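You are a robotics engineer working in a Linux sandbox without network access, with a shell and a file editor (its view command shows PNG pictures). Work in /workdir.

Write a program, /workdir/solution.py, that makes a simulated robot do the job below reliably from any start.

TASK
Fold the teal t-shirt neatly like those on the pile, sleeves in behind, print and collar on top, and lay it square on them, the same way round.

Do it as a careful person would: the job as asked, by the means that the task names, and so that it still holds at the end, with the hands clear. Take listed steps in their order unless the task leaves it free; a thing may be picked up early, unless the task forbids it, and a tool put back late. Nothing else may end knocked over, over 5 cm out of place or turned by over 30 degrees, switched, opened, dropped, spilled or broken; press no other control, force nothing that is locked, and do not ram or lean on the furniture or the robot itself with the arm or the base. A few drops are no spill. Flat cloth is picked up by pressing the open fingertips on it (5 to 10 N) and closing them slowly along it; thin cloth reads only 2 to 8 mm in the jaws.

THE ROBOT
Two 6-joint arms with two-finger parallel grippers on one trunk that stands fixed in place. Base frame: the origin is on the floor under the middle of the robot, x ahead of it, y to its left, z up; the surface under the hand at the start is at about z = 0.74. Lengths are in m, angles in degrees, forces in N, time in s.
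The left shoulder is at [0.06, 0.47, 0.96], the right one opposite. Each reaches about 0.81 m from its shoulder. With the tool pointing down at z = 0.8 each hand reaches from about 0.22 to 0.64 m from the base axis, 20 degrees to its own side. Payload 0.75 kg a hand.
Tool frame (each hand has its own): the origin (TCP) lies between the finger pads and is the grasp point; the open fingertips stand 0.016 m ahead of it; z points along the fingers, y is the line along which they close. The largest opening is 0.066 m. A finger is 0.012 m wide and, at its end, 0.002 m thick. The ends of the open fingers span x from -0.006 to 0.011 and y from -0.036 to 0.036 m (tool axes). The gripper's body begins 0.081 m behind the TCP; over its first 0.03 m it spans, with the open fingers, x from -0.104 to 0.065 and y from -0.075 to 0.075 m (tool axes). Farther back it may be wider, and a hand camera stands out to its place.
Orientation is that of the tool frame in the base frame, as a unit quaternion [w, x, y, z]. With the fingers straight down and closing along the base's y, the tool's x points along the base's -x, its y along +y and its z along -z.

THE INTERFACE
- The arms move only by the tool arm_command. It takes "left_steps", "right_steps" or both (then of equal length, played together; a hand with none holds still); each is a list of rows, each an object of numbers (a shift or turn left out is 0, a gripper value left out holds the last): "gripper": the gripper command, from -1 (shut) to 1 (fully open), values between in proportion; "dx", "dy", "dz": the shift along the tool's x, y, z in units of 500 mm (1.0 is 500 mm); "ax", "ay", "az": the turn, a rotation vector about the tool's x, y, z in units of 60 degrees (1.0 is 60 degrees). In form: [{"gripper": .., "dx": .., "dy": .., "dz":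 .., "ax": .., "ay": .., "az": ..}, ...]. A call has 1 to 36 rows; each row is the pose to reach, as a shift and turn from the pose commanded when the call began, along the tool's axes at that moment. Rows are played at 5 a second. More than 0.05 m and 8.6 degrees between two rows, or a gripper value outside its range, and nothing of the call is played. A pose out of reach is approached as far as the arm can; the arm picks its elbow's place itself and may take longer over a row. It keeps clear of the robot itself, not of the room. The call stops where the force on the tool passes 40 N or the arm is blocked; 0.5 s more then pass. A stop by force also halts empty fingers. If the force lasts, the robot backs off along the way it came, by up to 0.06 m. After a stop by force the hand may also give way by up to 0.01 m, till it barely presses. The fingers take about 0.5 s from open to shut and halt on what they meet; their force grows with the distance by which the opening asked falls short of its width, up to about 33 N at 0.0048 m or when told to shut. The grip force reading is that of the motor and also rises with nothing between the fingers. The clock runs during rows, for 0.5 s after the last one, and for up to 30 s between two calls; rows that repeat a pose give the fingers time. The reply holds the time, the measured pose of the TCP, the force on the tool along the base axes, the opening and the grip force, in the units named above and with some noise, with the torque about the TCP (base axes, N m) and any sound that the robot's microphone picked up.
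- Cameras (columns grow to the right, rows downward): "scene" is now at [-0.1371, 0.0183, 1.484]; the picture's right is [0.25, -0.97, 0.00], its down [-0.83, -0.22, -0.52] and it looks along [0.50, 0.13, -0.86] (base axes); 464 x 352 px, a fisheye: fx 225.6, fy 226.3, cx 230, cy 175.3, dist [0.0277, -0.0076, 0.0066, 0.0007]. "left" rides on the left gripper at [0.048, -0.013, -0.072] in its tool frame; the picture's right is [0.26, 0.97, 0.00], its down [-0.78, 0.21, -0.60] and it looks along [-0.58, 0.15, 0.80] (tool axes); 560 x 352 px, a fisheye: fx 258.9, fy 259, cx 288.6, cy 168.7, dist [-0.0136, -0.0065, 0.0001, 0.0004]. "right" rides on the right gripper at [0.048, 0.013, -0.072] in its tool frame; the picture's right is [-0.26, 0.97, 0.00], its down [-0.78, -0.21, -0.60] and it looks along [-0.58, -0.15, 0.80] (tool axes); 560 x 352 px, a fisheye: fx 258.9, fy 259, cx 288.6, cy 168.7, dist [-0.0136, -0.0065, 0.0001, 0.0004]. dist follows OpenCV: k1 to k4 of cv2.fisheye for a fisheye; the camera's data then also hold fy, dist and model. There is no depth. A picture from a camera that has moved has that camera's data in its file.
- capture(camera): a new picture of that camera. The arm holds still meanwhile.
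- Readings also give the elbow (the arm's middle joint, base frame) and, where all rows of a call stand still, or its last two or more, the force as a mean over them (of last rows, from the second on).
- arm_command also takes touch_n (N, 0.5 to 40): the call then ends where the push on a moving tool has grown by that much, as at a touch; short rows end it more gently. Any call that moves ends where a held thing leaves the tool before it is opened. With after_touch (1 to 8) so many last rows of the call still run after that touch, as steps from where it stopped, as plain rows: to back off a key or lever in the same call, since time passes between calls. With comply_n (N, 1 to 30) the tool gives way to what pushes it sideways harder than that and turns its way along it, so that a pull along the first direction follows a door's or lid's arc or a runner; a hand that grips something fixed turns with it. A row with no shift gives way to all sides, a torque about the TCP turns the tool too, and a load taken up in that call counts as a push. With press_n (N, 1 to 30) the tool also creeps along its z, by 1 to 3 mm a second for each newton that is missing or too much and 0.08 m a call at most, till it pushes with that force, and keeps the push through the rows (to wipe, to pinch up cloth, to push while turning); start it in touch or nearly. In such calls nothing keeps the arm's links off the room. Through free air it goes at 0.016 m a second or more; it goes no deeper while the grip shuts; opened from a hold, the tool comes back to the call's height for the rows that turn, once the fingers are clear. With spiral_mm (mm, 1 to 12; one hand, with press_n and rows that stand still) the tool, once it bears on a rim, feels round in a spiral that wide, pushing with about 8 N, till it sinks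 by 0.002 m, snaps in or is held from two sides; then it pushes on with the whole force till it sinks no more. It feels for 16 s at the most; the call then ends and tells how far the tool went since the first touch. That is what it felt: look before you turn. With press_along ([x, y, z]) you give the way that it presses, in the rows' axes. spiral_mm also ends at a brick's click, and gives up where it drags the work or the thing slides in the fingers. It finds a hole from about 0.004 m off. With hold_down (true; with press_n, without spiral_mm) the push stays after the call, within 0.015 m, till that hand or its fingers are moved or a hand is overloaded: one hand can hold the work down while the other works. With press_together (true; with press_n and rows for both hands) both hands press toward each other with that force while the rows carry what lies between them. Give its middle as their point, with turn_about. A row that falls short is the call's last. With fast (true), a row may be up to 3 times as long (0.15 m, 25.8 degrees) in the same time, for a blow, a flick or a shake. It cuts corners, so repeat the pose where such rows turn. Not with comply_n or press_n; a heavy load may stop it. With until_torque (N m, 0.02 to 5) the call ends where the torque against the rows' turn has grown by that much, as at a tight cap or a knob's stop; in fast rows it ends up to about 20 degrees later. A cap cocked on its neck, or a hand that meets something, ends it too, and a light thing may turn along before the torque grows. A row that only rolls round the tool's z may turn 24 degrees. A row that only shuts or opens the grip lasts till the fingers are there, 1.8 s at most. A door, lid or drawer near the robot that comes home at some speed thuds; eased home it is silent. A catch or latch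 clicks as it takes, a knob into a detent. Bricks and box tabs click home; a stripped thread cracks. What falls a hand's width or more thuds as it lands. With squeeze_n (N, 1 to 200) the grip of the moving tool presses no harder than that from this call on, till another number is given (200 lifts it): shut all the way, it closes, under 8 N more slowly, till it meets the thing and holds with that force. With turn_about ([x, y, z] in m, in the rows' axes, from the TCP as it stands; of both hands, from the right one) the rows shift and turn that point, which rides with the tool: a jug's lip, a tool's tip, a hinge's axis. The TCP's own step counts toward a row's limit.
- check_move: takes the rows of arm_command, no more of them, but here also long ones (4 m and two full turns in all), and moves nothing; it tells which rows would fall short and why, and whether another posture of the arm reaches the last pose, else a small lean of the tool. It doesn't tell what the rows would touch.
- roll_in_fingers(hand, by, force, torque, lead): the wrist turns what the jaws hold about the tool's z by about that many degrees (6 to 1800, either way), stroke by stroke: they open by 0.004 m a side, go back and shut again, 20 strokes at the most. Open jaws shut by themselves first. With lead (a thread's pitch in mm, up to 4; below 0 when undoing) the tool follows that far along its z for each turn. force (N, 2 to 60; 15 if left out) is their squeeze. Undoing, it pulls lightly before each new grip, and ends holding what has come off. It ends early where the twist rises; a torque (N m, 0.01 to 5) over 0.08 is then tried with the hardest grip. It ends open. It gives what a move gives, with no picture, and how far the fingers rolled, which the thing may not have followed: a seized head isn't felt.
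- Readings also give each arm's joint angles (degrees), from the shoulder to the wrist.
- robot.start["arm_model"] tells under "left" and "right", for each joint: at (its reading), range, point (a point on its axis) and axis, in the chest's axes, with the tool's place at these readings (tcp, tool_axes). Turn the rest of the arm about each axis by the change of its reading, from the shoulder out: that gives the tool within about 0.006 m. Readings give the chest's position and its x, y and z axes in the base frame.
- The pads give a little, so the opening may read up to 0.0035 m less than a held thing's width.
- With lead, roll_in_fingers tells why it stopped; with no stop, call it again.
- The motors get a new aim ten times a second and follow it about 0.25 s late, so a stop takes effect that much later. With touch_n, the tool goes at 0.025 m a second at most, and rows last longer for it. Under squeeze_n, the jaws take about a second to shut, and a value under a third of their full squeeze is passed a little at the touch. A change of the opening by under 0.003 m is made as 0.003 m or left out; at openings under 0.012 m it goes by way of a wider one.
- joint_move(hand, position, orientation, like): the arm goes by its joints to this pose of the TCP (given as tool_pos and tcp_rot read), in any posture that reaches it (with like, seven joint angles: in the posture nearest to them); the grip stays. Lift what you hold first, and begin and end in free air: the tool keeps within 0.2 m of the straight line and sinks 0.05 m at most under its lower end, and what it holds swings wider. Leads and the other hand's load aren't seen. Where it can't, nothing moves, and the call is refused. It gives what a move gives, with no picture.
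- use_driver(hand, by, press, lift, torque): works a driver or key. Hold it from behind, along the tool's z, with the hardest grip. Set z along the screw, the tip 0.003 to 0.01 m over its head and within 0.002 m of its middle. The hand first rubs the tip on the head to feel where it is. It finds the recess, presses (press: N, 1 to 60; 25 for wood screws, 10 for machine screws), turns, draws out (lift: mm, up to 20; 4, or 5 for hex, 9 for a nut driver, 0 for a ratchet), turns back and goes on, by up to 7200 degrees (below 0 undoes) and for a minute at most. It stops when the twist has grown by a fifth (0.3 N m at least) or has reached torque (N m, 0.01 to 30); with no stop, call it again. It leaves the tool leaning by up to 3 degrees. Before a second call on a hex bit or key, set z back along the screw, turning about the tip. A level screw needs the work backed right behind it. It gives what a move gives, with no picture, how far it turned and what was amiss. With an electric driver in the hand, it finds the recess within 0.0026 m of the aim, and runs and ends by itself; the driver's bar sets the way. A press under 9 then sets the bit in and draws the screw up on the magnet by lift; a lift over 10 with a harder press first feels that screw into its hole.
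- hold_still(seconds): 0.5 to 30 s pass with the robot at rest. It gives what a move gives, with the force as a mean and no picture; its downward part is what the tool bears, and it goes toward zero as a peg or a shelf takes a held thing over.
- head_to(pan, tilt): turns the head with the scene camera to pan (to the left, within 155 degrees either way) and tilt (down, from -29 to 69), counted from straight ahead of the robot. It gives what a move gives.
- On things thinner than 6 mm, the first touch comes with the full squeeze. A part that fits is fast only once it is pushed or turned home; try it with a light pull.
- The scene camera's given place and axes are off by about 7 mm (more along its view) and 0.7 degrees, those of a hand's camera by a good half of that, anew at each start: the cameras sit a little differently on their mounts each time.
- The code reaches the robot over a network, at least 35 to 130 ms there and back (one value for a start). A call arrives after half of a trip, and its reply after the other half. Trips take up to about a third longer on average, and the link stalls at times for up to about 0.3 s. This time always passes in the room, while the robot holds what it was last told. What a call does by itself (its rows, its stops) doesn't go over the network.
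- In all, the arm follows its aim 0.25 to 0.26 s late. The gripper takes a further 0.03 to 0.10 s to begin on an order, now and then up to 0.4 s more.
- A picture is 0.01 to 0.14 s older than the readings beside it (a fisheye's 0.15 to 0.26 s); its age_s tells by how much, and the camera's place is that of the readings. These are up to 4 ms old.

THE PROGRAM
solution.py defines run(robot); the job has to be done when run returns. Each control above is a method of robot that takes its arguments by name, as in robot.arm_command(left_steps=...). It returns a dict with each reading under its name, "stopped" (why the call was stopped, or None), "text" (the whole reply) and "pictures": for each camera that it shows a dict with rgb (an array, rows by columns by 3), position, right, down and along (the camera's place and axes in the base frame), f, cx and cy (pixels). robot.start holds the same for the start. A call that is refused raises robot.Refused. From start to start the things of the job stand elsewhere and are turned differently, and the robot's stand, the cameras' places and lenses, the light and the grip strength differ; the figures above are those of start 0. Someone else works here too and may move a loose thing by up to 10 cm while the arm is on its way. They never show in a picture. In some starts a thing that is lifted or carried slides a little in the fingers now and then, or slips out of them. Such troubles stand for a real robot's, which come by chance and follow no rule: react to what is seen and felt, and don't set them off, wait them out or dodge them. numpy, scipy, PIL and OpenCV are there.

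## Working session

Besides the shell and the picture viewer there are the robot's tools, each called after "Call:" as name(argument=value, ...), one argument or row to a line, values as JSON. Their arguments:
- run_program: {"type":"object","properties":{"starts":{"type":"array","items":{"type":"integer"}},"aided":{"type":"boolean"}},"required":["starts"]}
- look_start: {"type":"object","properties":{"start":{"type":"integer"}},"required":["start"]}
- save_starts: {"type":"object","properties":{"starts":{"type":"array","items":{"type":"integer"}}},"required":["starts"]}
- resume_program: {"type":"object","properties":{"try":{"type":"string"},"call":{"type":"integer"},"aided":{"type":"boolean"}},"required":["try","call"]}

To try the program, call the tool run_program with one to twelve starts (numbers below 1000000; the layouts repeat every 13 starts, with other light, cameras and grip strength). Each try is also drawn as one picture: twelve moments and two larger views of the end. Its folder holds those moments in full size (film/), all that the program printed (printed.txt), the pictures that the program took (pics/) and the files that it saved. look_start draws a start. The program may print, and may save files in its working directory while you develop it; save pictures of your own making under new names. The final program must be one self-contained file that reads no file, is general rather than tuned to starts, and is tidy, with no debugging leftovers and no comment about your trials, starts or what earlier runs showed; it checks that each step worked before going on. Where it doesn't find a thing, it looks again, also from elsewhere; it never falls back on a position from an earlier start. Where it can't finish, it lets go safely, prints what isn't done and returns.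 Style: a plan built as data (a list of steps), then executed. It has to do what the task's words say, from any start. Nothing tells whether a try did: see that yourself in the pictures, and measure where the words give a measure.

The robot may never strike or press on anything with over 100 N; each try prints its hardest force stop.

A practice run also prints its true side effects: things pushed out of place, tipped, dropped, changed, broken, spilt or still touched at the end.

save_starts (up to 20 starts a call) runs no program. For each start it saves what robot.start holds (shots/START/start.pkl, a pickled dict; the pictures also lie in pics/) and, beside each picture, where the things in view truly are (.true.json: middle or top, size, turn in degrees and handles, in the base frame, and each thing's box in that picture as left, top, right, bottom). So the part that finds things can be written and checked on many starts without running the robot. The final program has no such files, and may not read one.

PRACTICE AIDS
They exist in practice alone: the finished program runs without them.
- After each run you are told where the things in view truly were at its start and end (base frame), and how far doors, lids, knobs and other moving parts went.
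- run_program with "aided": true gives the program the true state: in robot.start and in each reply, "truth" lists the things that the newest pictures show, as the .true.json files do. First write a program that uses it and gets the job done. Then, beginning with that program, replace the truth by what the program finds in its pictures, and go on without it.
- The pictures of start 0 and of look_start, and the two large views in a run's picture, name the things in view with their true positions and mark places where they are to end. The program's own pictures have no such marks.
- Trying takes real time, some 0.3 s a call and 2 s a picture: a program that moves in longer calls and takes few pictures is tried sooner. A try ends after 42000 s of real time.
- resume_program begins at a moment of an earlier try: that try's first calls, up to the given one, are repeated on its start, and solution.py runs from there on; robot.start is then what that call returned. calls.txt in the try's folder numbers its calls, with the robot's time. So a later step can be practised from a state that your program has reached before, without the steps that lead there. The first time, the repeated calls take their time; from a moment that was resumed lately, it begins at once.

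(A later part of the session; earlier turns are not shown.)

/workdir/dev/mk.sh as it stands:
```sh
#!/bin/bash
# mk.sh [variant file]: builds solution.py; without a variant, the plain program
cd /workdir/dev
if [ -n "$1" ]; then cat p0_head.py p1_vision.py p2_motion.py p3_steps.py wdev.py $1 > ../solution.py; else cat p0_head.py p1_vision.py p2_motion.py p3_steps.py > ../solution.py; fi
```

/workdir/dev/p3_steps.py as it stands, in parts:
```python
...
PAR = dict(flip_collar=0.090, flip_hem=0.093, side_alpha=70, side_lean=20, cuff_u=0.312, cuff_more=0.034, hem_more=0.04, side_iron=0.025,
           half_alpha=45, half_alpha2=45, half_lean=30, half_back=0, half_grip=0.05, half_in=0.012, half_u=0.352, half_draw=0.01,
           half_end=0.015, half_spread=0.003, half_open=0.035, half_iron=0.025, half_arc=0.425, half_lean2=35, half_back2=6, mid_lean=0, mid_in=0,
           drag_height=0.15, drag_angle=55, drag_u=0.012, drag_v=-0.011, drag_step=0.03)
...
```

```bash
cd /workdir/dev; cat p2_motion.py; cat wdev.py
```

```text
# ---------------------------------------------------------------- moving

HANDS = ("left", "right")
SHOULDERS = {"left": np.array([0.06, 0.47, 0.96]), "right": np.array([0.06, -0.47, 0.96])}
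UPPER_ARM, FOREARM, WRIST_TO_TIP = 0.306, 0.300, 0.216
UPPER_ARM_LOWEST = np.radians(81)
FINGERS_DOWN = np.diag([-1.0, 1.0, -1.0])
TCP_TO_TIP = np.array([0.0025, 0.0, 0.016])
WIDE = 0.066


@dataclass(frozen=True)
class Pose:
    """The fingertips' middle, the lower one's height, and the hand's yaw, lean and opening.

    At yaw 0 the fingers close along y and the hand's camera is on the robot's side.
    The lean is a horizontal vector: its length in degrees, the way in which the fingers point.
    """
    place: np.ndarray
    height: float
    yaw: float
    lean: np.ndarray = (0.0, 0.0)
    opening: float = 0.04

    @property
    def axes(self):
        return turn([self.lean[1], -self.lean[0], 0]) @ turn([0, 0, self.yaw]) @ FINGERS_DOWN

    @property
    def tip(self):
        return np.append(self.place, TABLE_Z + self.height + abs(self.axes[2, 1]) * self.opening / 2)

    @property
    def tcp(self):
        return self.tip - self.axes @ TCP_TO_TIP

    def but(self, shift=(0, 0), rise=0.0, tilt=(0, 0), **changes):
        """A copy that is shifted, raised, leant further, or has other fields."""
        moved = replace(self, place=np.add(self.place, shift), height=self.height + rise,
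                        lean=np.add(self.lean, tilt))
        return replace(moved, **changes)

    def toward(self, other, share):
        return Pose(*(np.add(mine, share * np.subtract(theirs, mine))
                      for mine, theirs in zip(vars(self).values(), vars(other).values())))


def wrist(pose):
    return pose.tip - WRIST_TO_TIP * pose.axes[:, 2]


def reach_to_spare(hand, pose):
    """How much farther from its shoulder the wrist could go, horizontally."""
    x, y, z = wrist(pose) - SHOULDERS[hand]
    elbow_z = UPPER_ARM * np.cos(UPPER_ARM_LOWEST)
    if z > 2 * elbow_z:
        farthest = np.sqrt((UPPER_ARM + FOREARM - 0.002) ** 2 - z ** 2)
    else:
        farthest = UPPER_ARM * np.sin(UPPER_ARM_LOWEST) + np.sqrt(FOREARM ** 2 - (z - elbow_z) ** 2)
    return farthest - np.hypot(x, y)


def within_reach(hand, pose, level=False, spare=0.01):
    """The pose, leant as little as its reach needs; with level, both tips stay equally high."""
    away = heading(bearing(wrist(pose) - SHOULDERS[hand]))
    if level:
        away = heading(pose.yaw) * np.sign(heading(pose.yaw) @ away)
    for degrees in range(0, 45, 2):
        leant = pose.but(tilt=away * degrees)
        if reach_to_spare(hand, leant) >= spare:
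            return leant
    raise Trouble(f"a place is out of the {hand} hand's reach")


class Arms:
    """Moves the hands through poses and keeps track of what they were last told."""

    def __init__(self, robot):
        self.robot = robot
        self.reply = robot.start
        self.aim = {hand: self.measured(hand, near_yaw=0) for hand in HANDS}

    def measured(self, hand, near_yaw=None):
        w, x, y, z = self.reply[f"{hand}_tcp_rot"]
        axes = Rotation.from_quat([x, y, z, w]).as_matrix()
        tip = np.array(self.reply[f"{hand}_tool_pos"]) + axes @ TCP_TO_TIP
        lean = heading(bearing(axes[:, 2])) * np.degrees(np.arccos(min(-axes[2, 2], 1)))
        yaw = bearing(-(turn([-lean[1], lean[0], 0]) @ axes)[:, 0])
        near_yaw = self.aim[hand].yaw if near_yaw is None else near_yaw
        pose = Pose(tip[:2], 0.0, near_yaw + wrap(yaw - near_yaw), lean, self.reply[f"{hand}_width"])
        return pose.but(height=tip[2] - pose.tip[2])

    def move(self, *stages, step=0.04):
        """Go through the stages, each a dict of poses by hand, by at most step metres a row."""
        last = {hand: self.aim[hand] for hand in stages[0]}
        rows = []
        for stage in stages:
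            stage = {hand: within_reach(hand, pose, spare=0.006) for hand, pose in stage.items()}
            count = 1
            for hand, pose in stage.items():
                angle = np.hypot(pose.yaw - last[hand].yaw, np.linalg.norm(pose.lean - last[hand].lean))
                count = max(count, np.linalg.norm(pose.tip - last[hand].tip) / step, angle / 7.5)
            count = int(np.ceil(count))
            rows += [{hand: last[hand].toward(pose, (i + 1) / count) for hand, pose in stage.items()}
                     for i in range(count)]
            last = stage
        for first in range(0, len(rows), 36):
            self.play(rows[first:first + 36])

    def play(self, rows):
        steps = {f"{hand}_steps": [self.row(hand, row[hand]) for row in rows] for hand in rows[0]}
        self.reply = self.robot.arm_command(**steps)
        self.aim.update(rows[-1])
        short = [f"{key}: {value}" for key, value in self.reply.items() if "out of reach" in key]
        if self.reply["stopped"] or short:
            for hand in rows[0]:
                self.aim[hand] = self.measured(hand)
            raise Trouble(self.reply["stopped"] or short[0])

    def row(self, hand, pose):
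        axes = self.aim[hand].axes
        shift = axes.T @ (pose.tcp - self.aim[hand].tcp) / 0.5
        rotation = turn_vector(axes.T @ pose.axes) / 60
        gripper = np.clip(2 * pose.opening / WIDE - 1, -1, 1)
        return dict(zip(("dx", "dy", "dz", "ax", "ay", "az", "gripper"),
                        map(float, [*shift, *rotation, gripper])))

    def push(self, hand):
        return self.reply[f"{hand}_contact_force"][2]

    def width(self, hand):
        return self.reply[f"{hand}_width"]


def each(poses, **changes):
    """The same change to the pose of every hand."""
    return {hand: pose.but(**changes) for hand, pose in poses.items()}



import json,traceback
def note(*a):
    with open('log.txt','a') as f:
        print(*[(f"xy=({x.x:.3f},{x.y:.3f}) yaw={x.yaw:.1f} l={x.left:.3f} r={x.right:.3f} fl={x.left_flare:.3f} fr={x.right_flare:.3f} len={x.length:.3f}" if isinstance(x,Shirt) else np.round(x,4) if isinstance(x,(tuple,np.ndarray)) else x) for x in a],file=f)
class Spy:
    def __init__(s,r): s.r=r; s.start=r.start; s.Refused=r.Refused; s.truth=[]; s.n={'scene':0,'right':0,'left':0}; s.tag='look'
    def __getattr__(s,k): return getattr(s.r,k)
    def capture(s,camera):
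        o=s.r.capture(camera=camera); s.truth=o.get('truth',[]); s.n[camera]+=1; note('PIC',camera,s.n[camera],s.tag); s.tag='look'
        for t in s.truth:
            if t['name']=='teal t-shirt' and camera=='scene': note('TRUTH',t['own_corners'],t['neck'],'top',t['top_z'],'corners',t['corners'],'mid',t['centre'],'open',t['lies_open'])
        F=[(*t['centre'],t['yaw']+90) for t in sorted(s.truth,key=lambda t:-t['centre'][2]) if t['name'].startswith('folded')]
        if F: note('TOP',*F)
        if F and 'pile' not in s.n and F[0][2]>0.78: s.n['pile']=1; note('PILE',F[0][0],F[0][1],F[0][3])
        return o
def _wrap(cls,name,before=None,after=None):
    f=getattr(cls,name)
    def g(s,*a,**k):
        if before: before(s,*a,**k)
        try: r=f(s,*a,**k)
        except Exception as e:
            note('EXC',name,str(e)[-150:]); raise
        if after: after(s,r,*a,**k)
        return r
    setattr(cls,name,g)
_play=Arms.play
def play(s,rows):
    opens=any(s.aim[h].opening==0 and rows[-1][h].opening>0 for h in rows[0]); shuts=any(s.aim[h].opening>0 and rows[-1][h].opening==0 for h in rows[0])
    if opens: snap(s.robot,'scene','held')
    if STEP[0]=='fold_half' and (opens or shuts): snap(s.robot,'left','held' if opens else 'pressed')
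    try:
        _play(s,rows)
        if STEP[0]=='fold_half' and (opens or shuts): snap(s.robot,'left','opened' if opens else 'shut')
    finally:
        note(f" t={s.reply['time_s']:.1f}",*[f"{h[0]} aim={np.round(rows[-1][h].place,3)} h={rows[-1][h].height:.3f} err={np.round((s.measured(h).tip-rows[-1][h].tip)*1000).astype(int)} Fz={s.reply[h+'_contact_force'][2]} w={s.reply[h+'_width']}" for h in rows[0]])
Arms.play=play; STEP=[None]
def snap(robot,cam,tag): robot.tag=tag; robot.capture(camera=cam)
_wrap(Job,'carry_out',before=lambda s,step:(note('==',step.action.__name__),STEP.__setitem__(0,step.action.__name__)),after=lambda s,r,step:note('DONE',s.shirt,'| pile',s.pile,'cor',s.correction[:2],'dz',round(s.correction[2],4),*getattr(s,'error',())))
_wrap(Job,'hover',before=lambda s,p:setattr(s.robot,'tag','hover'))
_wrap(View,'misfit',after=lambda s,r,shirt:note('fit',shirt,r))
_wrap(View,'change_since',after=lambda s,r,e:note('change',round(r,5)))
_wrap(View,'corner',after=lambda s,r,near,d,**k:note('corner',r,r-near))
_wrap(View,'find_print',after=lambda s,r,*a:note('print',*r))
_wrap(View,'edge',after=lambda s,r,near,d:note('edge',r,round(float((r-near)@d),4)))
_carry=Job.carry
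def carry(s,held,stages,step):
    if STEP[0]!='fold_half': return _carry(s,held,stages,step)
    _carry(s,held,stages[:7],step); snap(s.robot,'left','mid'); snap(s.robot,'right','mid'); _carry(s,held,stages[7:],step)
Job.carry=carry
_wrap(Job,'carry'); _wrap(Job,'slide'); _wrap(Job,'pinch')
_wrap(Job,'fold_over',after=lambda s,r,*a:snap(s.robot,'left','after'))
SPOT=[]
def overview(job,tag):
    SPOT.append(job.pile.centre+0.012*job.pile.up)
    yaw=110; p=Pose(np.zeros(2),0,yaw,heading(yaw+180)*52,WIDE); cam=p.tcp+p.axes@np.array([0.048,0.013,-0.072])
    job.arms.move({'right':p.but(shift=SPOT[0]-cam[:2]+[-0.025,0],height=0.82+0.34-cam[2])},step=0.045)
    snap(job.robot,'right',tag)
_bp=Job.bring_to_pile
def bring_to_pile(job):
    if not SPOT: overview(job,'before'); job.park(job.waiting)
    return _bp(job)
PLAN[-2]=replace(PLAN[-2],action=bring_to_pile)
JOBS=[]
_wrap(Job,'__init__',after=lambda s,r,robot:JOBS.append(s))
def layout(robot):
    T=[t for t in robot.start['truth'] if t['name']=='teal t-shirt'][0]
    LAY=[(0.423,0.035),(0.453,0.061),(0.423,0.016),(0.474,-0.041),(0.495,-0.087),(0.484,0.015),(0.426,-0.061),(0.441,-0.047),(0.433,-0.077),(0.433,-0.076),(0.428,0.04),(0.502,-0.089),(0.401,0.07)]
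    return int(np.argmin([np.hypot(T['centre'][0]-a,T['centre'][1]-b) for a,b in LAY]))
_run=run
def run(robot):
    k=layout(robot); variant(k); note('variant',k,PAR)
    _run(Spy(robot))
    if hasattr(JOBS[-1],'error'): overview(JOBS[-1],'final')
```

```bash
cd /workdir/dev; wc p3_steps.py; sed -n 1,330p p3_steps.py
```

```text
  387  2137 20278 p3_steps.py
# ---------------------------------------------------------------- the job

SIDES = {"left": 1, "right": -1}
HEAD_POSES = [(-10, 52), (-24, 48), (6, 48)]
TRIES = 4
MOVED_AREA = 0.0005
PILE_MIDDLE = 0.012
RIM_SCALE = 0.994

# Where the fingertips go while the shirt is laid over: x, and height.
FLIP_WAY = [(0.235, 0.32), (0.255, 0.305), (0.28, 0.28), (0.32, 0.225), (0.345, 0.205),
            (0.43, 0.15), (0.57, 0.025), (0.59, 0.003)]
PAR = dict(flip_collar=0.090, flip_hem=0.093, side_alpha=70, side_lean=20, cuff_u=0.312, cuff_more=0.034, hem_more=0.04, side_iron=0.025,
           half_alpha=45, half_alpha2=45, half_lean=30, half_back=0, half_grip=0.05, half_in=0.012, half_u=0.352, half_draw=0.01,
           half_end=0.015, half_spread=0.003, half_open=0.035, half_iron=0.025, half_arc=0.425, half_lean2=35, half_back2=6, mid_lean=0, mid_in=0,
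           drag_height=0.15, drag_angle=55, drag_u=0.012, drag_v=-0.011, drag_step=0.03)


class Job:
    """What is known of the shirt and the pile, and the actions that change it.

    An action returns the shirt as it should lie afterwards; a check looks whether it does.
    """

    def __init__(self, robot):
        self.robot = robot
        self.troubles = (Trouble, robot.Refused)
        self.arms = Arms(robot)
        self.correction = np.zeros(6)
        self.waiting = {}
        self.head = self.view = self.shirt_view = None
        self.shirt = self.pile = self.pattern = self.pile_print = self.turned_by = None

    def carry_out(self, step):
        """Do a step and check it; after a trouble, try anew if the shirt is still as it was."""
        for tries_left in reversed(range(TRIES)):
            before, waiting = self.shirt, self.waiting
            try:
                expected = step.action(self)
                self.park(step.waiting)
                self.from_any_side(step.check, expected)
                return
            except self.troubles as trouble:
                if not tries_left or before is None:
                    raise
                print(f"Could not {step.what}: {trouble}. Trying again.")
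                self.let_go()
                self.park(waiting)
                self.from_any_side(Job.see_shirt, self.shirt)

    # ------------------------------------------------------------ looking

    def look(self):
        return View(Camera(self.robot.capture(camera="scene")["pictures"]["scene"], self.correction))

    def correct_camera(self, shift):
        self.correction[:3] += shift
        self.view = View(Camera(self.view.camera.picture, self.correction))

    def from_any_side(self, check, expected):
        """Make a check in a new picture; if it fails, turn the head and look again."""
        for pose in HEAD_POSES:
            if pose != self.head:
                self.robot.head_to(pan=pose[0], tilt=pose[1])
                self.head = pose
            try:
                self.view = self.look()
                return check(self, expected)
            except Trouble:
                if pose == HEAD_POSES[-1]:
                    raise

    def see_shirt(self, expected):
        self.shirt_view = self.view.without(self.pile, 0.016)
        self.shirt = self.shirt_view.fit(expected, expected.yaw + np.arange(-32, 33, 8))

    def see_pile(self):
        """Find the pile by its outline, and which way round it lies by its print."""
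        view = self.view.without(self.shirt, 0.01)
        rough = view.search(PILE, range(-45, 45, 9))
        self.pile_print = view.find_print(self.pattern, rough.centre, PILE_HEIGHT)
        self.pile = view.fit(PILE, [self.pile_print[1]])

    def see_everything(self, expected):
        """Find the shirt, whose size tells how far the camera's height is off, and the pile."""
        view = self.view
        shirt = view.fit(expected, range(-180, 180, 12))
        scale = view.refine(replace(shirt, scale=RIM_SCALE, free=(("scale",),))).scale
        self.correct_camera([0, 0, (view.camera.position[2] - TABLE_Z) * (RIM_SCALE / scale - 1)])
        shirt = self.shirt = self.view.fit(expected, [shirt.yaw])
        self.pattern = self.view.ink_patch(shirt.at(PRINT_U, 0), shirt.yaw, 0.002, PRINT_SIZE)
        self.see_pile()

    def see_turned(self, expected):
        """The hands turned the shirt about a known point, which tells how far the camera is off."""
        self.see_shirt(expected)
        miss = self.shirt.centre - expected.centre
        if np.linalg.norm(miss) > 0.06 or abs(self.shirt.yaw - expected.yaw) > 12:
            raise Trouble("the shirt did not go with the hands")
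        gain = np.eye(2) - turn([0, 0, self.turned_by])[:2, :2]
        self.correct_camera([*-np.linalg.solve(gain.T @ gain + 0.04 * np.eye(2), gain.T @ miss), 0])
        self.see_shirt(expected)

    def see_packet(self, expected):
        self.see_shirt(expected)
        self.see_pile()

    def see_on_pile(self, expected):
        centre, yaw = self.view.find_print(self.pattern, expected.centre, PILE_HEIGHT + PACKET_HEIGHT)
        self.error = centre - self.pile_print[0], wrap(yaw - self.pile_print[1])

    # ------------------------------------------------------------ handling cloth

    def park(self, poses):
        """Lift the hands and take them to where they hide nothing."""
        lifted = {hand: self.arms.aim[hand].but(height=max(self.arms.aim[hand].height, 0.1)) for hand in poses}
        self.arms.move(lifted, poses, step=0.048)
        self.waiting = poses

    def let_go(self):
        """Open the fingers where they are, then lift them."""
        for hand, pose in self.arms.aim.items():
            opened = pose.but(opening=max(pose.opening, 0.04))
            with suppress(*self.troubles):
                self.arms.move({hand: opened}, {hand: opened}, {hand: opened.but(height=max(pose.height, 0.15))})

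    def hover(self, poses):
        """Bring the hands close over the cloth, and see that it still lies where it did."""
        poses = {hand: within_reach(hand, pose, level=True, spare=0.015) for hand, pose in poses.items()}
        self.arms.move(each(poses, rise=0.09), each(poses, rise=0.018))
        if self.look().change_since(self.view) > MOVED_AREA:
            raise Trouble("something has been moved")
        return poses

    def press(self, poses, force):
        """Lower the hovering fingertips till they press with that force; returns the poses told."""
        arms = self.arms
        idle = {hand: np.clip(arms.push(hand), 2, 5) for hand in poses}
        poses = {hand: pose.but(shift=np.clip(pose.place - arms.measured(hand).place, -0.008, 0.008), rise=-0.004)
                 for hand, pose in poses.items()}
        for _ in range(8):
            arms.move(poses, step=0.015)
            lacking = {hand: force + idle[hand] - arms.push(hand) for hand in poses}
            if max(lacking.values()) < 1.5:
                return poses
            poses = {hand: pose.but(rise=-np.clip(lacking[hand] / 1200, 0, 0.004)) for hand, pose in poses.items()}
        raise Trouble("the fingers do not meet the table")

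    def pinch(self, poses, draw=0.0, least=0.0012):
        """Pinch up the cloth; returns the poses at which the shut fingers touch the table.

        As they shut, the hands come nearer to each other by draw each; least is the thinnest bite.
        """
        arms, held = self.arms, {}
        poses = self.hover(poses)
        middle = np.mean([pose.place for pose in poses.values()], axis=0)
        shifts = {hand: draw * heading(bearing(middle - pose.place)) for hand, pose in poses.items()}
        for force in (6.5, 8, 9):
            pressed = self.press(poses, force)
            floors = {hand: arms.measured(hand).height for hand in poses}
            arms.move({hand: pose.but(shifts[hand], opening=0) for hand, pose in pressed.items()}, step=0.004)
            for hand in pressed:
                if arms.width(hand) > least:
                    held[hand] = poses.pop(hand).but(shifts[hand], height=floors[hand], opening=0)
            if not poses:
                return held
            arms.move(each(poses, rise=0.004), each(poses, rise=0.04))
            poses = {hand: pose.but(shift=0.006 * heading(bearing(self.shirt.centre - pose.place)))
                     for hand, pose in poses.items()}
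            arms.move(each(poses, rise=0.018))
        raise Trouble("the fingers do not catch the cloth")

    def carry(self, held, stages, step):
        """Carry pinched cloth through the stages; after a stop, lay it back the way it came."""
        try:
            self.arms.move(*stages, step=step)
        except Trouble:
            way = [held, *stages]
            gaps = [np.linalg.norm(stage["right"].tip - self.arms.aim["right"].tip) for stage in way]
            self.arms.move(*way[max(np.argmin(gaps) - 1, 0)::-1], step=step)
            raise

    def fold_over(self, held, ends, opening, stroke, arc=0.425, mid_lean=0, mid_in=0):
        """Carry pinched cloth along arcs to the end poses, let it go and stroke its edge flat."""
        inward = heading(bearing(held["right"].place - held["left"].place))

        def at(angle):
            bump = abs(np.sin(angle)) ** (1.5 if angle < np.pi / 2 else 0.8)
            return {hand: pose.toward(ends[hand], (1 - np.cos(angle)) / 2).but(
                        inward * SIDES[hand] * bump * mid_in,
                        0.003 + arc * np.sin(angle) * np.linalg.norm(ends[hand].place - pose.place),
                        inward * SIDES[hand] * bump * mid_lean)
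                    for hand, pose in held.items()}

        self.carry(held, list(map(at, np.linspace(0, np.pi, 11)[1:])), step=0.03)
        opened = each(at(np.pi), opening=opening)
        stroked = {hand: pose.but(shift=stroke * heading(pose.yaw + 90 * SIDES[hand])) for hand, pose in opened.items()}
        self.arms.move(opened, stroked, step=0.02)
        self.arms.move(each(stroked, rise=0.06), step=0.02)

    def slide(self, way, holds, opening=0.04, floor=0.0):
        """Press on the shirt at holds (u, v, the hand's yaw on it) and slide it along a way.

        The way lists the shirt's centre and yaw; two hands keep the cloth between them taut.
        """
        start = self.shirt

        def on(shirt, spread, heights):
            poses = {}
            for hand, (u, v, hand_yaw) in holds.items():
                place = shirt.centre + (shirt.at(u, v) - shirt.centre) * (1 + spread)
                pose = Pose(place, heights[hand], shirt.yaw + hand_yaw, opening=opening)
                poses[hand] = within_reach(hand, pose, level=True, spare=0.015)
            return poses

        shirts, last = [], start
        for centre, yaw in way:
            count = max(abs(yaw - last.yaw) / 14, np.linalg.norm(centre - last.centre) / 0.07, 1)
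            shirts += [start.moved(last.centre + (centre - last.centre) * share, last.yaw + (yaw - last.yaw) * share)
                       for share in np.linspace(0, 1, int(np.ceil(count)) + 1)[1:]]
            last = shirts[-1]
        pressed = self.press(self.hover(on(start, 0, dict.fromkeys(holds, floor + 0.002))), 4.5)
        heights = {hand: pose.height + 0.002 for hand, pose in pressed.items()}
        stages = [on(shirt, 0.03 + 0.03 * (i + 1) / len(shirts), heights) for i, shirt in enumerate(shirts)]
        try:
            self.arms.move(*stages)
        finally:
            hand = next(iter(holds))
            self.shirt = replace(start, yaw=self.arms.aim[hand].yaw - holds[hand][2])
        self.arms.move(each(stages[-1], height=floor + 0.06), step=0.03)
        return last

    def lengthwise_grips(self, collar, hem, lean=0):
        """Both hands at places near collar and hem, closing across the shirt."""
        shirt = self.shirt
        return {"left": Pose(collar, 0, shirt.yaw - 180, -lean * shirt.up),
                "right": Pose(hem, 0, shirt.yaw, lean * shirt.up)}

    # ------------------------------------------------------------ the actions

    def expect_flat_shirt(self):
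        return FLAT

    def turn_shirt(self):
        """Draw the shirt to the left, then turn it, so that no part is pushed ahead of the hands."""
        yaw = self.shirt.yaw
        self.turned_by = 91.5 - yaw
        way = [(np.array([0.45, 0.06]), yaw + 0.1 * (93 - yaw)),
               (np.array([0.475, 0.06]), yaw + 0.5 * (93 - yaw)),
               (np.array([0.46, 0.02]), 93)]
        return self.slide(way, {"left": (0.27, 0.122, -40), "right": (0.10, -0.09, -30)})

    def flip_over(self):
        """Lift the near fold line till the shirt hangs, and lay it down print under, side on top."""
        shirt = self.shirt
        grips = self.lengthwise_grips(shirt.at(0.335, PAR["flip_collar"]), shirt.at(0.035, PAR["flip_hem"]), 24)
        held = self.pinch(each(grips, opening=0.036), least=0.0022)
        span = np.linalg.norm(held["left"].place - held["right"].place) + 0.004
        middle = (held["left"].place + held["right"].place) / 2

        def at(x, rise):
            return {hand: pose.but(place=np.array([x, middle[1] + SIDES[hand] * span / 2]), rise=rise)
                    for hand, pose in held.items()}

        stages = [each(held, rise=0.03), at(middle[0] - 0.02, 0.17), *(at(x, rise) for x, rise in FLIP_WAY)]
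        self.carry(held, stages, step=0.03)
        opened = each(stages[-1], opening=0.05)
        self.arms.move(opened, each(opened, rise=0.06), step=0.03)
        return ONE_SIDE_IN.moved((FLIP_WAY[-1][0] - HALF_WIDTH, shirt.y), 90)

    def fold_side(self):
        """Fold the near side in by its sleeve and hem, to a fold at the right width from the first."""
        shirt, view = self.shirt, self.shirt_view
        up, across = shirt.up, shirt.across
        sleeve = view.corner(shirt.at(*SLEEVE_TIP), across + 0.3 * up)
        hem = view.corner(shirt.at(*HEM_CORNER), across - up)
        mirror = {"left": shirt.side(-1, 0.29) + 3 * HALF_WIDTH, "right": shirt.side(-1, 0.03) + 3 * HALF_WIDTH}
        alpha = PAR["side_alpha"]
        grips = self.lengthwise_grips(view.edge(sleeve + 0.02 * up - 0.035 * across, up) - 0.012 * up, hem + 0.01 * up - 0.018 * across)
        held = self.pinch({hand: pose.but(yaw=pose.yaw - SIDES[hand] * alpha) for hand, pose in grips.items()}, draw=0.013)
        places = {"left": shirt.at(PAR["cuff_u"], mirror["left"] - 0.196 + PAR["cuff_more"]), "right": shirt.at(0.023, mirror["right"] - 0.133 + PAR["hem_more"])}
        ends = {hand: held[hand].but(place=places[hand], yaw=grips[hand].yaw + side * alpha, lean=-side * up * PAR["side_lean"]) for hand, side in SIDES.items()}
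        self.fold_over(held, ends, 0.035, PAR["side_iron"])
        return STRIP.moved(shirt.centre, shirt.yaw)

    def turn_strip(self):
        centre, yaw = self.shirt.centre, self.shirt.yaw
        way = [((centre + [0.45, -0.02]) / 2, (yaw + 182) / 2), (np.array([0.435, 0.0]), 182)]
        return self.slide(way, {"left": (0.32, -0.05, -270), "right": (0.10, 0.045, -126)})

    def fold_half(self):
        """Fold the shoulders over to the hem, which brings the print on top."""
        shirt, grips, alpha = self.shirt, {}, PAR["half_alpha"]
        for hand, side in SIDES.items():
            outward = -side * shirt.across
            edge = self.shirt_view.edge(shirt.at(0.33, shirt.side(-side, 0.33)), outward)
            place = edge + (PAR["half_u"] - 0.33) * shirt.up - PAR["half_in"] * outward
            grips[hand] = Pose(place, 0.002, shirt.yaw - 180 - (90 + alpha) * side, -PAR["half_lean"] * outward + PAR["half_back"] * shirt.up, PAR["half_grip"])
        held = self.pinch(grips, draw=PAR["half_draw"])
        travel = -(PAR["half_u"] - shirt.bottom - PAR["half_end"]) * shirt.up
        ends = {hand: held[hand].but(travel - PAR["half_spread"] * side * shirt.across, 0.012, yaw=held[hand].yaw + (alpha + PAR["half_alpha2"]) * side, lean=PAR["half_lean2"] * side * shirt.across - PAR["half_back2"] * shirt.up)
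                for hand, side in SIDES.items()}
        self.fold_over(held, ends, PAR["half_open"], PAR["half_iron"], PAR["half_arc"], PAR["mid_lean"], PAR["mid_in"])
        return replace(PACKET.moved(shirt.at(0.09, 0), shirt.yaw - 180), left=shirt.left, right=shirt.right)

    def bring_to_pile(self):
        """Slide the packet to where its diagonal points at the pile's."""
        for _ in range(3):
            pile, shirt = self.pile, self.shirt
            goal = pile.centre + pile.up * PILE_MIDDLE + heading(pile.yaw + PAR["drag_angle"] - 2) * 0.315
            yaw = pile.yaw + PAR["drag_angle"] - 44
            if np.linalg.norm(goal - shirt.centre) < 0.02 and abs(yaw - shirt.yaw) < 10:
                break
            hold = (shirt.bottom + 0.075, 0, 25)
            expected = self.slide([(goal, yaw + 0.1 * (yaw - shirt.yaw))], {"right": hold}, opening=WIDE)
            self.park(past_pile(-90, -30))
            self.from_any_side(Job.see_packet, expected)
        return self.shirt

    def draw_on_pile(self):
        """Pinch the packet's nearest corner, lift it and draw the packet over the pile."""
        pile, shirt = self.pile, self.shirt
        inward = heading(shirt.yaw + 42)
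        corner = shirt.at(shirt.bottom, -shirt.right)
        place = self.shirt_view.corner(corner, -inward, beyond=0.008) + inward * 0.012
        middle = pile.centre + pile.up * PILE_MIDDLE
        print_goal = middle - 0.02 * pile.up - 0.005 * pile.across
        held = self.pinch({"right": Pose(place, 0.003, bearing(inward) - 90, opening=0.06)})
        goal = (middle + pile.up * (PAR["drag_u"] - 0.095) + pile.across * (PAR["drag_v"] - shirt.right)
                + heading(pile.yaw + 42) * ((place - corner) @ inward + 0.008))
```

```bash
cd /workdir/dev; sed -n 331,700p p3_steps.py
```

```text
        end = {"right": Pose(goal, PILE_HEIGHT + 0.016, pile.yaw + 45 - 90, opening=0)}
        high, back = PAR["drag_height"], heading(pile.yaw + PAR["drag_angle"])
        short = each(end, shift=back * 0.015, rise=0.012)
        self.carry(held, [each(held, height=0.04), each(held, height=high), each(end, shift=back * 0.07, height=high), short], step=PAR["drag_step"])
        with suppress(Trouble):
            lacking = print_goal - self.look().find_print(self.pattern, middle, PILE_HEIGHT + PACKET_HEIGHT)[0]
            end = each(short, shift=np.clip(lacking - back * max(lacking @ back, 0), -0.05, 0.05), rise=-0.012)
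        self.arms.move(end, step=0.012)
        self.arms.move(each(end, opening=0.03), each(end, opening=0.03, height=0.16))
        return shirt.moved(middle, pile.yaw)


# ---------------------------------------------------------------- the plan

@dataclass(frozen=True)
class Step:
    """An action, where the hands wait after it, and the check that it worked."""
    what: str
    action: Callable
    waiting: dict
    check: Callable


def beside(left_yaw, right_yaw):
    return {"left": Pose(np.array([0.36, 0.31]), 0.15, left_yaw),
            "right": Pose(np.array([0.40, -0.25]), 0.17, right_yaw)}


def past_pile(left_yaw, right_yaw):
    return {**beside(left_yaw, right_yaw), "right": Pose(np.array([0.33, -0.52]), 0.2, right_yaw)}


ASTRIDE = {hand: Pose(np.array([0.42, 0.2 * side]), 0.12, -90 * side, (0, -25 * side))
           for hand, side in SIDES.items()}

PLAN = [
    Step("find the shirt and the pile", Job.expect_flat_shirt, past_pile(-35, -20), Job.see_everything),
    Step("turn the shirt sideways", Job.turn_shirt, beside(-90, 90), Job.see_turned),
    Step("lay it on its print with one side folded in", Job.flip_over, beside(-90, 90), Job.see_shirt),
    Step("fold the other side in", Job.fold_side, beside(-181, -36), Job.see_shirt),
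    Step("turn its collar toward the robot", Job.turn_strip, ASTRIDE, Job.see_shirt),
    Step("fold it in half", Job.fold_half, past_pile(-90, 20), Job.see_packet),
    Step("slide it up to the pile", Job.bring_to_pile, past_pile(-90, -30), Job.see_packet),
    Step("lay it on the pile", Job.draw_on_pile, past_pile(-90, -30), Job.see_on_pile),
]


def run(robot):
    job = Job(robot)
    for number, step in enumerate(PLAN):
        try:
            job.carry_out(step)
        except job.troubles as trouble:
            job.let_go()
            print(f"Stopped: {trouble}. Not done: {'; '.join(left.what for left in PLAN[number:])}.")
            return
    print("The shirt lies folded on the pile.")
```

```bash
cd /workdir/dev; cat > v18.py <<'EOF'
def variant(k):
    k=min(k,8) if k<10 else k-1
    B=dict(half_lean=21,half_back=-21,half_u=0.35,half_in=0.016,half_grip=0.045,half_draw=0.006,half_spread=0.012,half_open=0.025,half_iron=0.01,half_alpha2=60,half_back2=10)
    PAR.update([dict(),
                B,
                dict(half_alpha=50,half_alpha2=60,half_back2=10,half_lean=24,half_back=-8,half_u=0.348,half_in=0.016,half_grip=0.055,half_spread=0.012,half_open=0.025,half_iron=0.01,mid_lean=25,mid_in=0.02),
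                dict(half_alpha=30,half_alpha2=80,half_back2=12,half_back=2,half_u=0.355,half_in=0.018,half_grip=0.045,half_draw=0.004,half_spread=0.008,half_open=0.03,half_iron=0.015),
                dict(half_alpha=70,half_alpha2=70,half_lean=32,half_back=14,half_back2=12,half_u=0.345,half_in=0.012,half_draw=0.012,half_spread=0.014,half_open=0.02,half_iron=0,half_arc=0.38,mid_lean=35,mid_in=0.028),
                dict(B,half_back=-14,mid_lean=24,mid_in=0.015,half_arc=0.36)][k%6])
EOF
./mk.sh v18.py; cd /workdir; python3 dev/mock2.py 0 1 2 3 4 5 6 7 8 10 11 12 | sort -u | cut -c1-200 | head -30; cat dev/mock2.py
```

```text
0 time 118; 1 time 113; 2 time 112; 3 right ('limit', array([ 0.614, -0.075,  0.761]), array([28., 68., 41., 36., 46., -3.])) ['carry:657', 'carry:918', 'fold_over:676', 'fold_half:784', 'carry_out:52
10 time 108; 11 right ('limit', array([ 0.614, -0.079,  0.755]), array([ 28.,  68.,  42.,  36.,  46., -14.])) ['carry:657', 'carry:918', 'fold_over:676', 'fold_half:784', 'carry_out:520']
11 time 113; 12 right ('limit', array([ 0.275, -0.08 ,  0.752]), array([ 62.,  30., 118., -14.,   7., -62.])) ['press:623', 'pinch:640', 'fold_half:780', 'carry_out:520']
12 left ('limit', array([0.302, 0.061, 0.817]), array([-57.,  23., 118., -57.,   6., 121.])) ['carry:657', 'carry:918', 'fold_over:676', 'fold_half:784', 'carry_out:520']
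12 right ('limit', array([ 0.274, -0.074,  0.743]), array([ 62.,  33., 117., -17.,   6., -58.])) ['pinch:642', 'fold_half:780', 'carry_out:520']
12 right ('limit', array([ 0.295, -0.071,  0.8  ]), array([  57.,   24.,  119.,   47.,    7., -119.])) ['carry:657', 'carry:918', 'fold_over:676', 'fold_half:784', 'carry_out:520']
12 time 111; 
3 time 109; 4 right ('limit', array([ 0.614, -0.079,  0.755]), array([ 28.,  68.,  42.,  36.,  46., -14.])) ['carry:657', 'carry:918', 'fold_over:676', 'fold_half:784', 'carry_out:520']
4 time 112; 5 right ('limit', array([ 0.275, -0.08 ,  0.752]), array([ 62.,  30., 118., -14.,   7., -62.])) ['press:623', 'pinch:640', 'fold_half:780', 'carry_out:520']
5 left ('limit', array([0.302, 0.061, 0.817]), array([-57.,  23., 118., -57.,   6., 121.])) ['carry:657', 'carry:918', 'fold_over:676', 'fold_half:784', 'carry_out:520']
5 right ('limit', array([ 0.274, -0.074,  0.743]), array([ 62.,  33., 117., -17.,   6., -58.])) ['pinch:642', 'fold_half:780', 'carry_out:520']
5 right ('limit', array([ 0.295, -0.071,  0.8  ]), array([  57.,   24.,  119.,   47.,    7., -119.])) ['carry:657', 'carry:918', 'fold_over:676', 'fold_half:784', 'carry_out:520']
5 time 115; 6 time 110; 7 time 113; 8 time 112; 10 right ('limit', array([ 0.614, -0.075,  0.761]), array([28., 68., 41., 36., 46., -3.])) ['carry:657', 'carry:918', 'fold_over:676', 'fold_half:784', 
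import sys,pickle,json,os,numpy as np
from scipy.spatial.transform import Rotation as Rot
L={}; exec(open('/workdir/dev/lib0.py').read(),L)
G={'__name__':'__main__'}; exec(compile(open('/workdir/solution.py').read(),'sol','exec'),G)
if not os.environ.get('V'): G['note']=lambda *a:None
SEEN=set(); FLOOR=[0.745]
class Mock:
    class Refused(Exception): pass
    def __init__(s,k):
        s.k=k; s.start=pickle.load(open(f'/workdir/shots/{k}/start.pkl','rb')); s.tr=json.load(open(f'/workdir/shots/{k}/pics/000_scene.true.json'))['things']; s.start['truth']=s.tr
        s.st=dict(s.start); s.st['stopped']=None; s.n=0; s.t=0; s.q={}
        s.c={h:(np.array(s.st[h+'_tool_pos']),L['quat_R'](s.st[h+'_tcp_rot'])) for h in ('left','right')}
    def head_to(s,**k): return s.st
    def capture(s,**k): return dict(s.st,truth=s.tr)
    def arm_command(s,**kw):
        s.n+=1; s.t+=0.6+0.2*max(len(v) for k,v in kw.items() if k.endswith('steps'))
        for h in ('left','right'):
            if h+'_steps' not in kw: continue
            p0,R0=s.c[h]; pp,Rp=p0,R0; msg=None
            for i,r in enumerate(kw[h+'_steps']):
                p=p0+R0@np.array([r['dx'],r['dy'],r['dz']])*0.5; R=R0@Rot.from_rotvec(np.array([r['ax'],r['ay'],r['az']])*np.radians(60)).as_matrix()
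                dv=np.degrees(Rot.from_matrix(Rp.T@R).as_rotvec()); dp=np.linalg.norm(p-pp)
                if dp>0.05 or np.linalg.norm(dv)>8.6: msg=('step',dp,dv)
                q=L['ik'](h,p,R)
                if q is None: msg=('far',np.round(p,3))
                elif (q<L['LO']+2).any() or (q>L['HI']-2).any() or (h in s.q and abs(q-s.q[h]).max()>45): msg=('limit',np.round(p,3),np.round(q))
                if q is not None: s.q[h]=q
                pp,Rp=p,R
            if msg and (s.k,h,sys._getframe(4).f_lineno) not in SEEN:
                SEEN.add((s.k,h,sys._getframe(4).f_lineno))
                f=sys._getframe(); ls=[]
                while f:
                    if f.f_code.co_filename=='sol' and f.f_code.co_name not in('play','move','run'): ls.append(f'{f.f_code.co_name}:{f.f_lineno}')
                    f=f.f_back
                print(s.k,h,msg,[l for l in ls if l[:2]!='g:'])
            s.c[h]=(p,R); s.st[h+'_tool_pos']=list(p); s.st[h+'_tcp_rot']=list(np.roll(Rot.from_matrix(R).as_quat(),1)); s.st[h+'_contact_force']=[0,0,max(0,(FLOOR[0]-(p+R@[0.0025,0,0.016])[2])*1000)]; s.st[h+'_width']=max(0.004,(r['gripper']+1)*0.033)
        return dict(s.st)
J=G['Job']; View=G['View']; Cam=G['Camera']; cache={}
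def look(j):
    if j.robot.k not in cache: cache[j.robot.k]=View(Cam(j.robot.start['pictures']['scene'],np.zeros(6)))
    return cache[j.robot.k]
def see_shirt(j,e): j.shirt=e.moved(e.centre,91 if 80<e.yaw<100 else e.yaw)
sp=J.see_pile
J.look=look; J.see_shirt=see_shirt; J.see_pile=lambda j: j.pile or sp(j); View.corner=View.edge=lambda s,n,d,**k:n; J.error=(np.array([0.01,0.01]),-8); J.shirt_view=property(lambda j:j.view,lambda j,v:None); _fp=View.find_print; View.find_print=lambda s,p,n,h:_fp(s,p,n,h) if h==G['PILE_HEIGHT'] else (n+[0.02,0.02],0)
G['PLAN'][:]=[G['replace'](s,check=see_shirt) if s.check.__name__ in ('see_shirt','see_turned','see_on_pile') else s for s in G['PLAN']]
View.change_since=lambda s,e:0
_co=J.carry_out
def co(j,step):
    FLOOR[0]=0.815 if 'square' in step.action.__name__ else 0.745
    return _co(j,step)
J.carry_out=co
os.chdir('/tmp'); P0=dict(G.get('PAR',{}))
for k in map(int,sys.argv[1:]):
    G.get('PAR',{}).update(P0); m=Mock(k); G['print']=lambda t:'lies folded' in t or print(k,t); G['run'](m); print(k,'time',round(m.t),end='; ')
```

```bash
cd /workdir/dev; cat v14.py v15.py v16.py v17.py; cat sv.py fin2.py
```

```text
def variant(k):
    PAR.update([dict(),dict(cuff_u=0.003,cuff_v=0.04),dict(cuff_shift=0.017)][k%3])
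    PAR.update([dict(),dict(side_rise=0.016,side_open=0.04),dict(side_rise=0.03,side_open=0.04,side_iron=0.04,cuff_more=0.06),dict(side_rise=0.045,side_open=0.04,side_iron=0.0,cuff_more=0.062)][k%4])
    PAR.update([dict(),dict(half_u=0.338,half_grip=0.04,half_end=0.075)][k//2%2])
    PAR.update([dict(),dict(half_rise=0.035,half_iron=0.015)][k//6%2])
    PAR.update(drag_height=(0.15,0.17)[k%2])
def variant(k):
    k=min(k,8) if k<10 else k-1
    PAR.update([dict(),dict(side_alpha=90),dict(side_alpha=70,side_lean=20)][k%3])
    PAR.update([dict(),
                dict(half_alpha=85,half_lean=22,half_back=4,half_grip=0.045),
                dict(half_alpha=45,half_lean=30,half_back=0,half_u=0.352,half_in=0.012,half_draw=0.01,half_end=0.053),
                dict(half_alpha=0,half_lean=35,half_back=0,half_u=0.36,half_grip=0.045,half_in=0.015,half_draw=0,half_end=0.056,half_open=0.03,half_iron=0.03)][k%4])
def variant(k):
    k=min(k,8) if k<10 else k-1
    PAR.update([dict(),dict(cuff_more=0.06,hem_more=0.048),dict(side_alpha=55,hem_more=0.042)][k%3])
    PAR.update([dict(),dict(half_end=0.0),dict(half_alpha=60,half_draw=0.01,half_iron=0.025),dict(half_end=0.0,half_u=0.335,half_spread=0.012,half_iron=0.025)][k%4])
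    PAR.update(drag_angle=(48,53)[k//6])
def variant(k):
    k=min(k,8) if k<10 else k-1
    PAR.update([dict(),
                dict(half_grip=0.04,half_in=0.004,half_draw=0.006,half_spread=0.012),
                dict(half_alpha=60,half_draw=0.01,half_spread=0.016,half_open=0.025,half_arc=0.33),
                dict(half_alpha=45,half_lean=30,half_u=0.352,half_in=0.012,half_draw=0.01,half_spread=0.016,half_open=0.025,half_end=0.017,half_back=8),
                dict(half_lean=18,half_back=8,half_grip=0.045,half_in=0.014,half_draw=0.012,half_spread=0.016),
                dict(half_lean=38,half_alpha=60,half_grip=0.045,half_draw=0.012,half_spread=0.018)][k%6])
    PAR.update([dict(),dict(drag_step=0.045,side_iron=0.01)][k//6])
import re,sys,numpy as np
from an import *
hd=lambda a:np.array([np.cos(np.radians(a)),np.sin(np.radians(a))])
# sleeve tips (distance below neck, v toward own side) : left, right ; hem corners v toward own side
for r in [r for p in sys.argv[1:] for r in runs(p)]:
    S=sections(r); out=[r.split('start')[1]]
    for k in ('turn_strip','fold_half','draw_on_pile'):
        d=done(S.get(k,''))
        if d is None: continue
        c,n,z=truth(S[k]); a=d[2]; sg=-1 if k=='turn_strip' else 1
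        if k=='draw_on_pile': a=float(re.findall(r'pile xy=\(\S+\) yaw=(\S+)',S[k])[-1])
        q=(c-n)[:,:2]; u=-q@hd(a); v=q@hd(a+90)*sg
        out+=['|',k[:6],'L',mm([u[3],v[3]]),'R',mm([u[2],-v[2]])]
        if k!='draw_on_pile': out+=['hem',mm([v[0],-v[1]])]
    print(*out)
import sys,glob,os,re
from geo import *
from an import runs,sections,mm
# fin2.py RUN cols [before]: final hand-camera picture in the pile's axes, camera offset taken from the 'before' picture
cols=int(sys.argv[2]); ims=[]; res=float(os.environ.get('RES',0.001)); h=float(os.environ.get('H',0.145))
def tagged(r,cam):
    tags=[l.split()[3] for l in open(r+'/log.txt') if l.startswith('PIC '+cam)]
    return dict(zip(tags,sorted(glob.glob(f'{r}/pics/*_{cam}.png'))[1:]))
def rect(c,ctr,a,z,res,h):
    u=np.array([np.cos(a),np.sin(a),0]); v=np.array([-u[1],u[0],0]); g=np.arange(h,-h,-res)
    uv=project(c,np.array([*ctr,z])+g[:,None,None]*u+g[None,:,None]*v).astype(np.float32); return cv2.remap(c['rgb'],uv[...,0],uv[...,1],cv2.INTER_CUBIC),g
def teal(im):
    from scipy.ndimage import binary_fill_holes
    f=cv2.GaussianBlur(im.astype(np.float32),(0,0),1); m=binary_fill_holes((f[...,1]>1.25*f[...,0]+3)&(f[...,2]>1.15*f[...,0]))
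    n,l,st,_=cv2.connectedComponentsWithStats(m.astype(np.uint8)); return l==1+np.argmax(st[1:,4])
for r in [r for p in sys.argv[1].split(',') for r in runs(p)]:
    if os.environ.get('S') and r.split('start')[1] not in os.environ['S'].split(','): continue
    T=tagged(r,'right'); L=open(r+'/log.txt').read()
    if 'final' not in T or 'before' not in T: continue
    x,y,a=map(float,re.findall(r'PILE (\S+) (\S+) (\S+)',L)[-1]); a=np.radians(a); R=np.array([[np.cos(a),np.sin(a)],[-np.sin(a),np.cos(a)]])
    im,g=rect(load(T['before']),(x,y),a,0.79,0.001,0.17); m=teal(im); us=g[m.sum(1)>15]; vs=g[m.sum(0)>15]
    off=np.array([us.max()-0.097,(vs.max()+vs.min())/2-0.003]); ctr=np.array([x,y])+R.T@off
    im,g=rect(load(T['final']),ctr,a,0.815,res,h); m=teal(im)
    if len(sys.argv)>3: im,g=rect(load(T['before']),ctr,a,0.795,res,h)
    im=np.clip(im*(205/np.percentile(im,97)),0,255).astype(np.uint8)
    px=lambda u,v:(int((h-v)/res),int((h-u)/res))
    cv2.rectangle(im,px(0.0995,0.09),px(-0.0995,-0.09),(255,0,0),1)
    t=re.findall(r'neck|TRUTH .*?\]\] (\[.*?\]) top (\S+) corners (\[\[.*?\]\]) mid (\[.*?\]) open (\S+)',L)[-1]
    for p in eval(t[2]): cv2.circle(im,px(*(R@(np.array(p[:2])-[x,y]))),3,(255,255,255),-1)
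    cv2.circle(im,px(*(R@(np.array(eval(t[0])[:2])-[x,y]))),3,(255,0,255),-1)
    cv2.putText(im,r.split('start')[1],(3,14),0,0.5,(120,0,0)); ims.append(im)
    row=lambda u:g[m[int((h-u)/res)]]
    print(r.split('start')[1],'off',mm(off),'pile',mm([np.ptp(us),np.ptp(vs)]),'L',mm([row(u).max() if len(row(u)) else 0 for u in (-0.05,0,0.05)]),'R',mm([row(u).min() if len(row(u)) else 0 for u in (-0.05,0,0.05)]),'u',mm(g[m.sum(1)*res>0.06][[0,-1]]),'top',mm(float(t[1])-.801),'open',t[4])
while len(ims)%cols: ims.append(ims[0]*0)
save('/workdir/dev/t.png',np.vstack([np.hstack(ims[i:i+cols]) for i in range(0,len(ims),cols)]))
```

```bash
cd /workdir/dev; cat > v18.py <<'EOF'
def variant(k):
    k=min(k,8) if k<10 else k-1
    B=dict(half_lean=21,half_back=-21,half_u=0.35,half_in=0.016,half_grip=0.045,half_draw=0.006,half_spread=0.012,half_open=0.025,half_iron=0.01,half_alpha2=60,half_back2=10)
    E=dict(half_alpha=70,half_alpha2=70,half_lean=32,half_back=14,half_back2=12,half_u=0.345,half_in=0.012,half_draw=0.012,half_spread=0.014,half_open=0.02,half_iron=0)
    C=dict(half_alpha=50,half_alpha2=60,half_back2=10,half_lean=24,half_back=-8,half_u=0.348,half_in=0.016,half_grip=0.055,half_spread=0.012,half_open=0.025,half_iron=0.01)
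    D=dict(half_alpha=30,half_alpha2=80,half_back2=12,half_back=2,half_u=0.355,half_in=0.018,half_grip=0.045,half_draw=0.004,half_spread=0.008,half_open=0.03,half_iron=0.015)
    A=dict(half_spread=0.01,half_open=0.025,half_iron=0.015)
    PAR.update([A,B,dict(C,mid_lean=25,mid_in=0.02),D,dict(E,half_arc=0.38,mid_lean=35,mid_in=0.028),dict(E,half_arc=0.14),
                dict(A,half_arc=0.22),dict(B,half_arc=0.22),dict(C,half_arc=0.27),dict(D,half_arc=0.27),dict(E,half_arc=0.24),dict(C,half_arc=0.16)][k])
EOF
./mk.sh v18.py; cd /workdir; python3 dev/mock2.py 0 1 2 3 4 5 6 7 8 10 11 12 | sort -u | cut -c1-160 | head -30
```

```text
0 left ('limit', array([0.609, 0.088, 0.757]), array([-27.,  68.,  41., -36.,  50.,  34.])) ['carry:657', 'carry:918', 'fold_over:676', 'fold_half:784', 'carry_
0 time 118; 1 time 113; 2 time 112; 3 right ('limit', array([ 0.614, -0.075,  0.761]), array([28., 68., 41., 36., 46., -3.])) ['carry:657', 'carry:918', 'fold_o
10 time 107; 11 right ('limit', array([ 0.614, -0.079,  0.755]), array([ 28.,  68.,  42.,  36.,  46., -14.])) ['carry:657', 'carry:918', 'fold_over:676', 'fold_
11 time 112; 12 time 112; 
3 time 109; 4 right ('limit', array([ 0.614, -0.079,  0.755]), array([ 28.,  68.,  42.,  36.,  46., -14.])) ['carry:657', 'carry:918', 'fold_over:676', 'fold_ha
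4 time 112; 5 right ('limit', array([ 0.614, -0.079,  0.755]), array([ 28.,  68.,  42.,  36.,  46., -14.])) ['carry:657', 'carry:918', 'fold_over:676', 'fold_ha
5 time 117; 6 left ('limit', array([0.609, 0.088, 0.757]), array([-27.,  68.,  41., -36.,  50.,  34.])) ['carry:657', 'carry:918', 'fold_over:676', 'fold_half:7
6 time 109; 7 time 113; 8 time 111; 10 right ('limit', array([ 0.614, -0.075,  0.761]), array([28., 68., 41., 36., 46., -3.])) ['carry:657', 'carry:918', 'fold_
```

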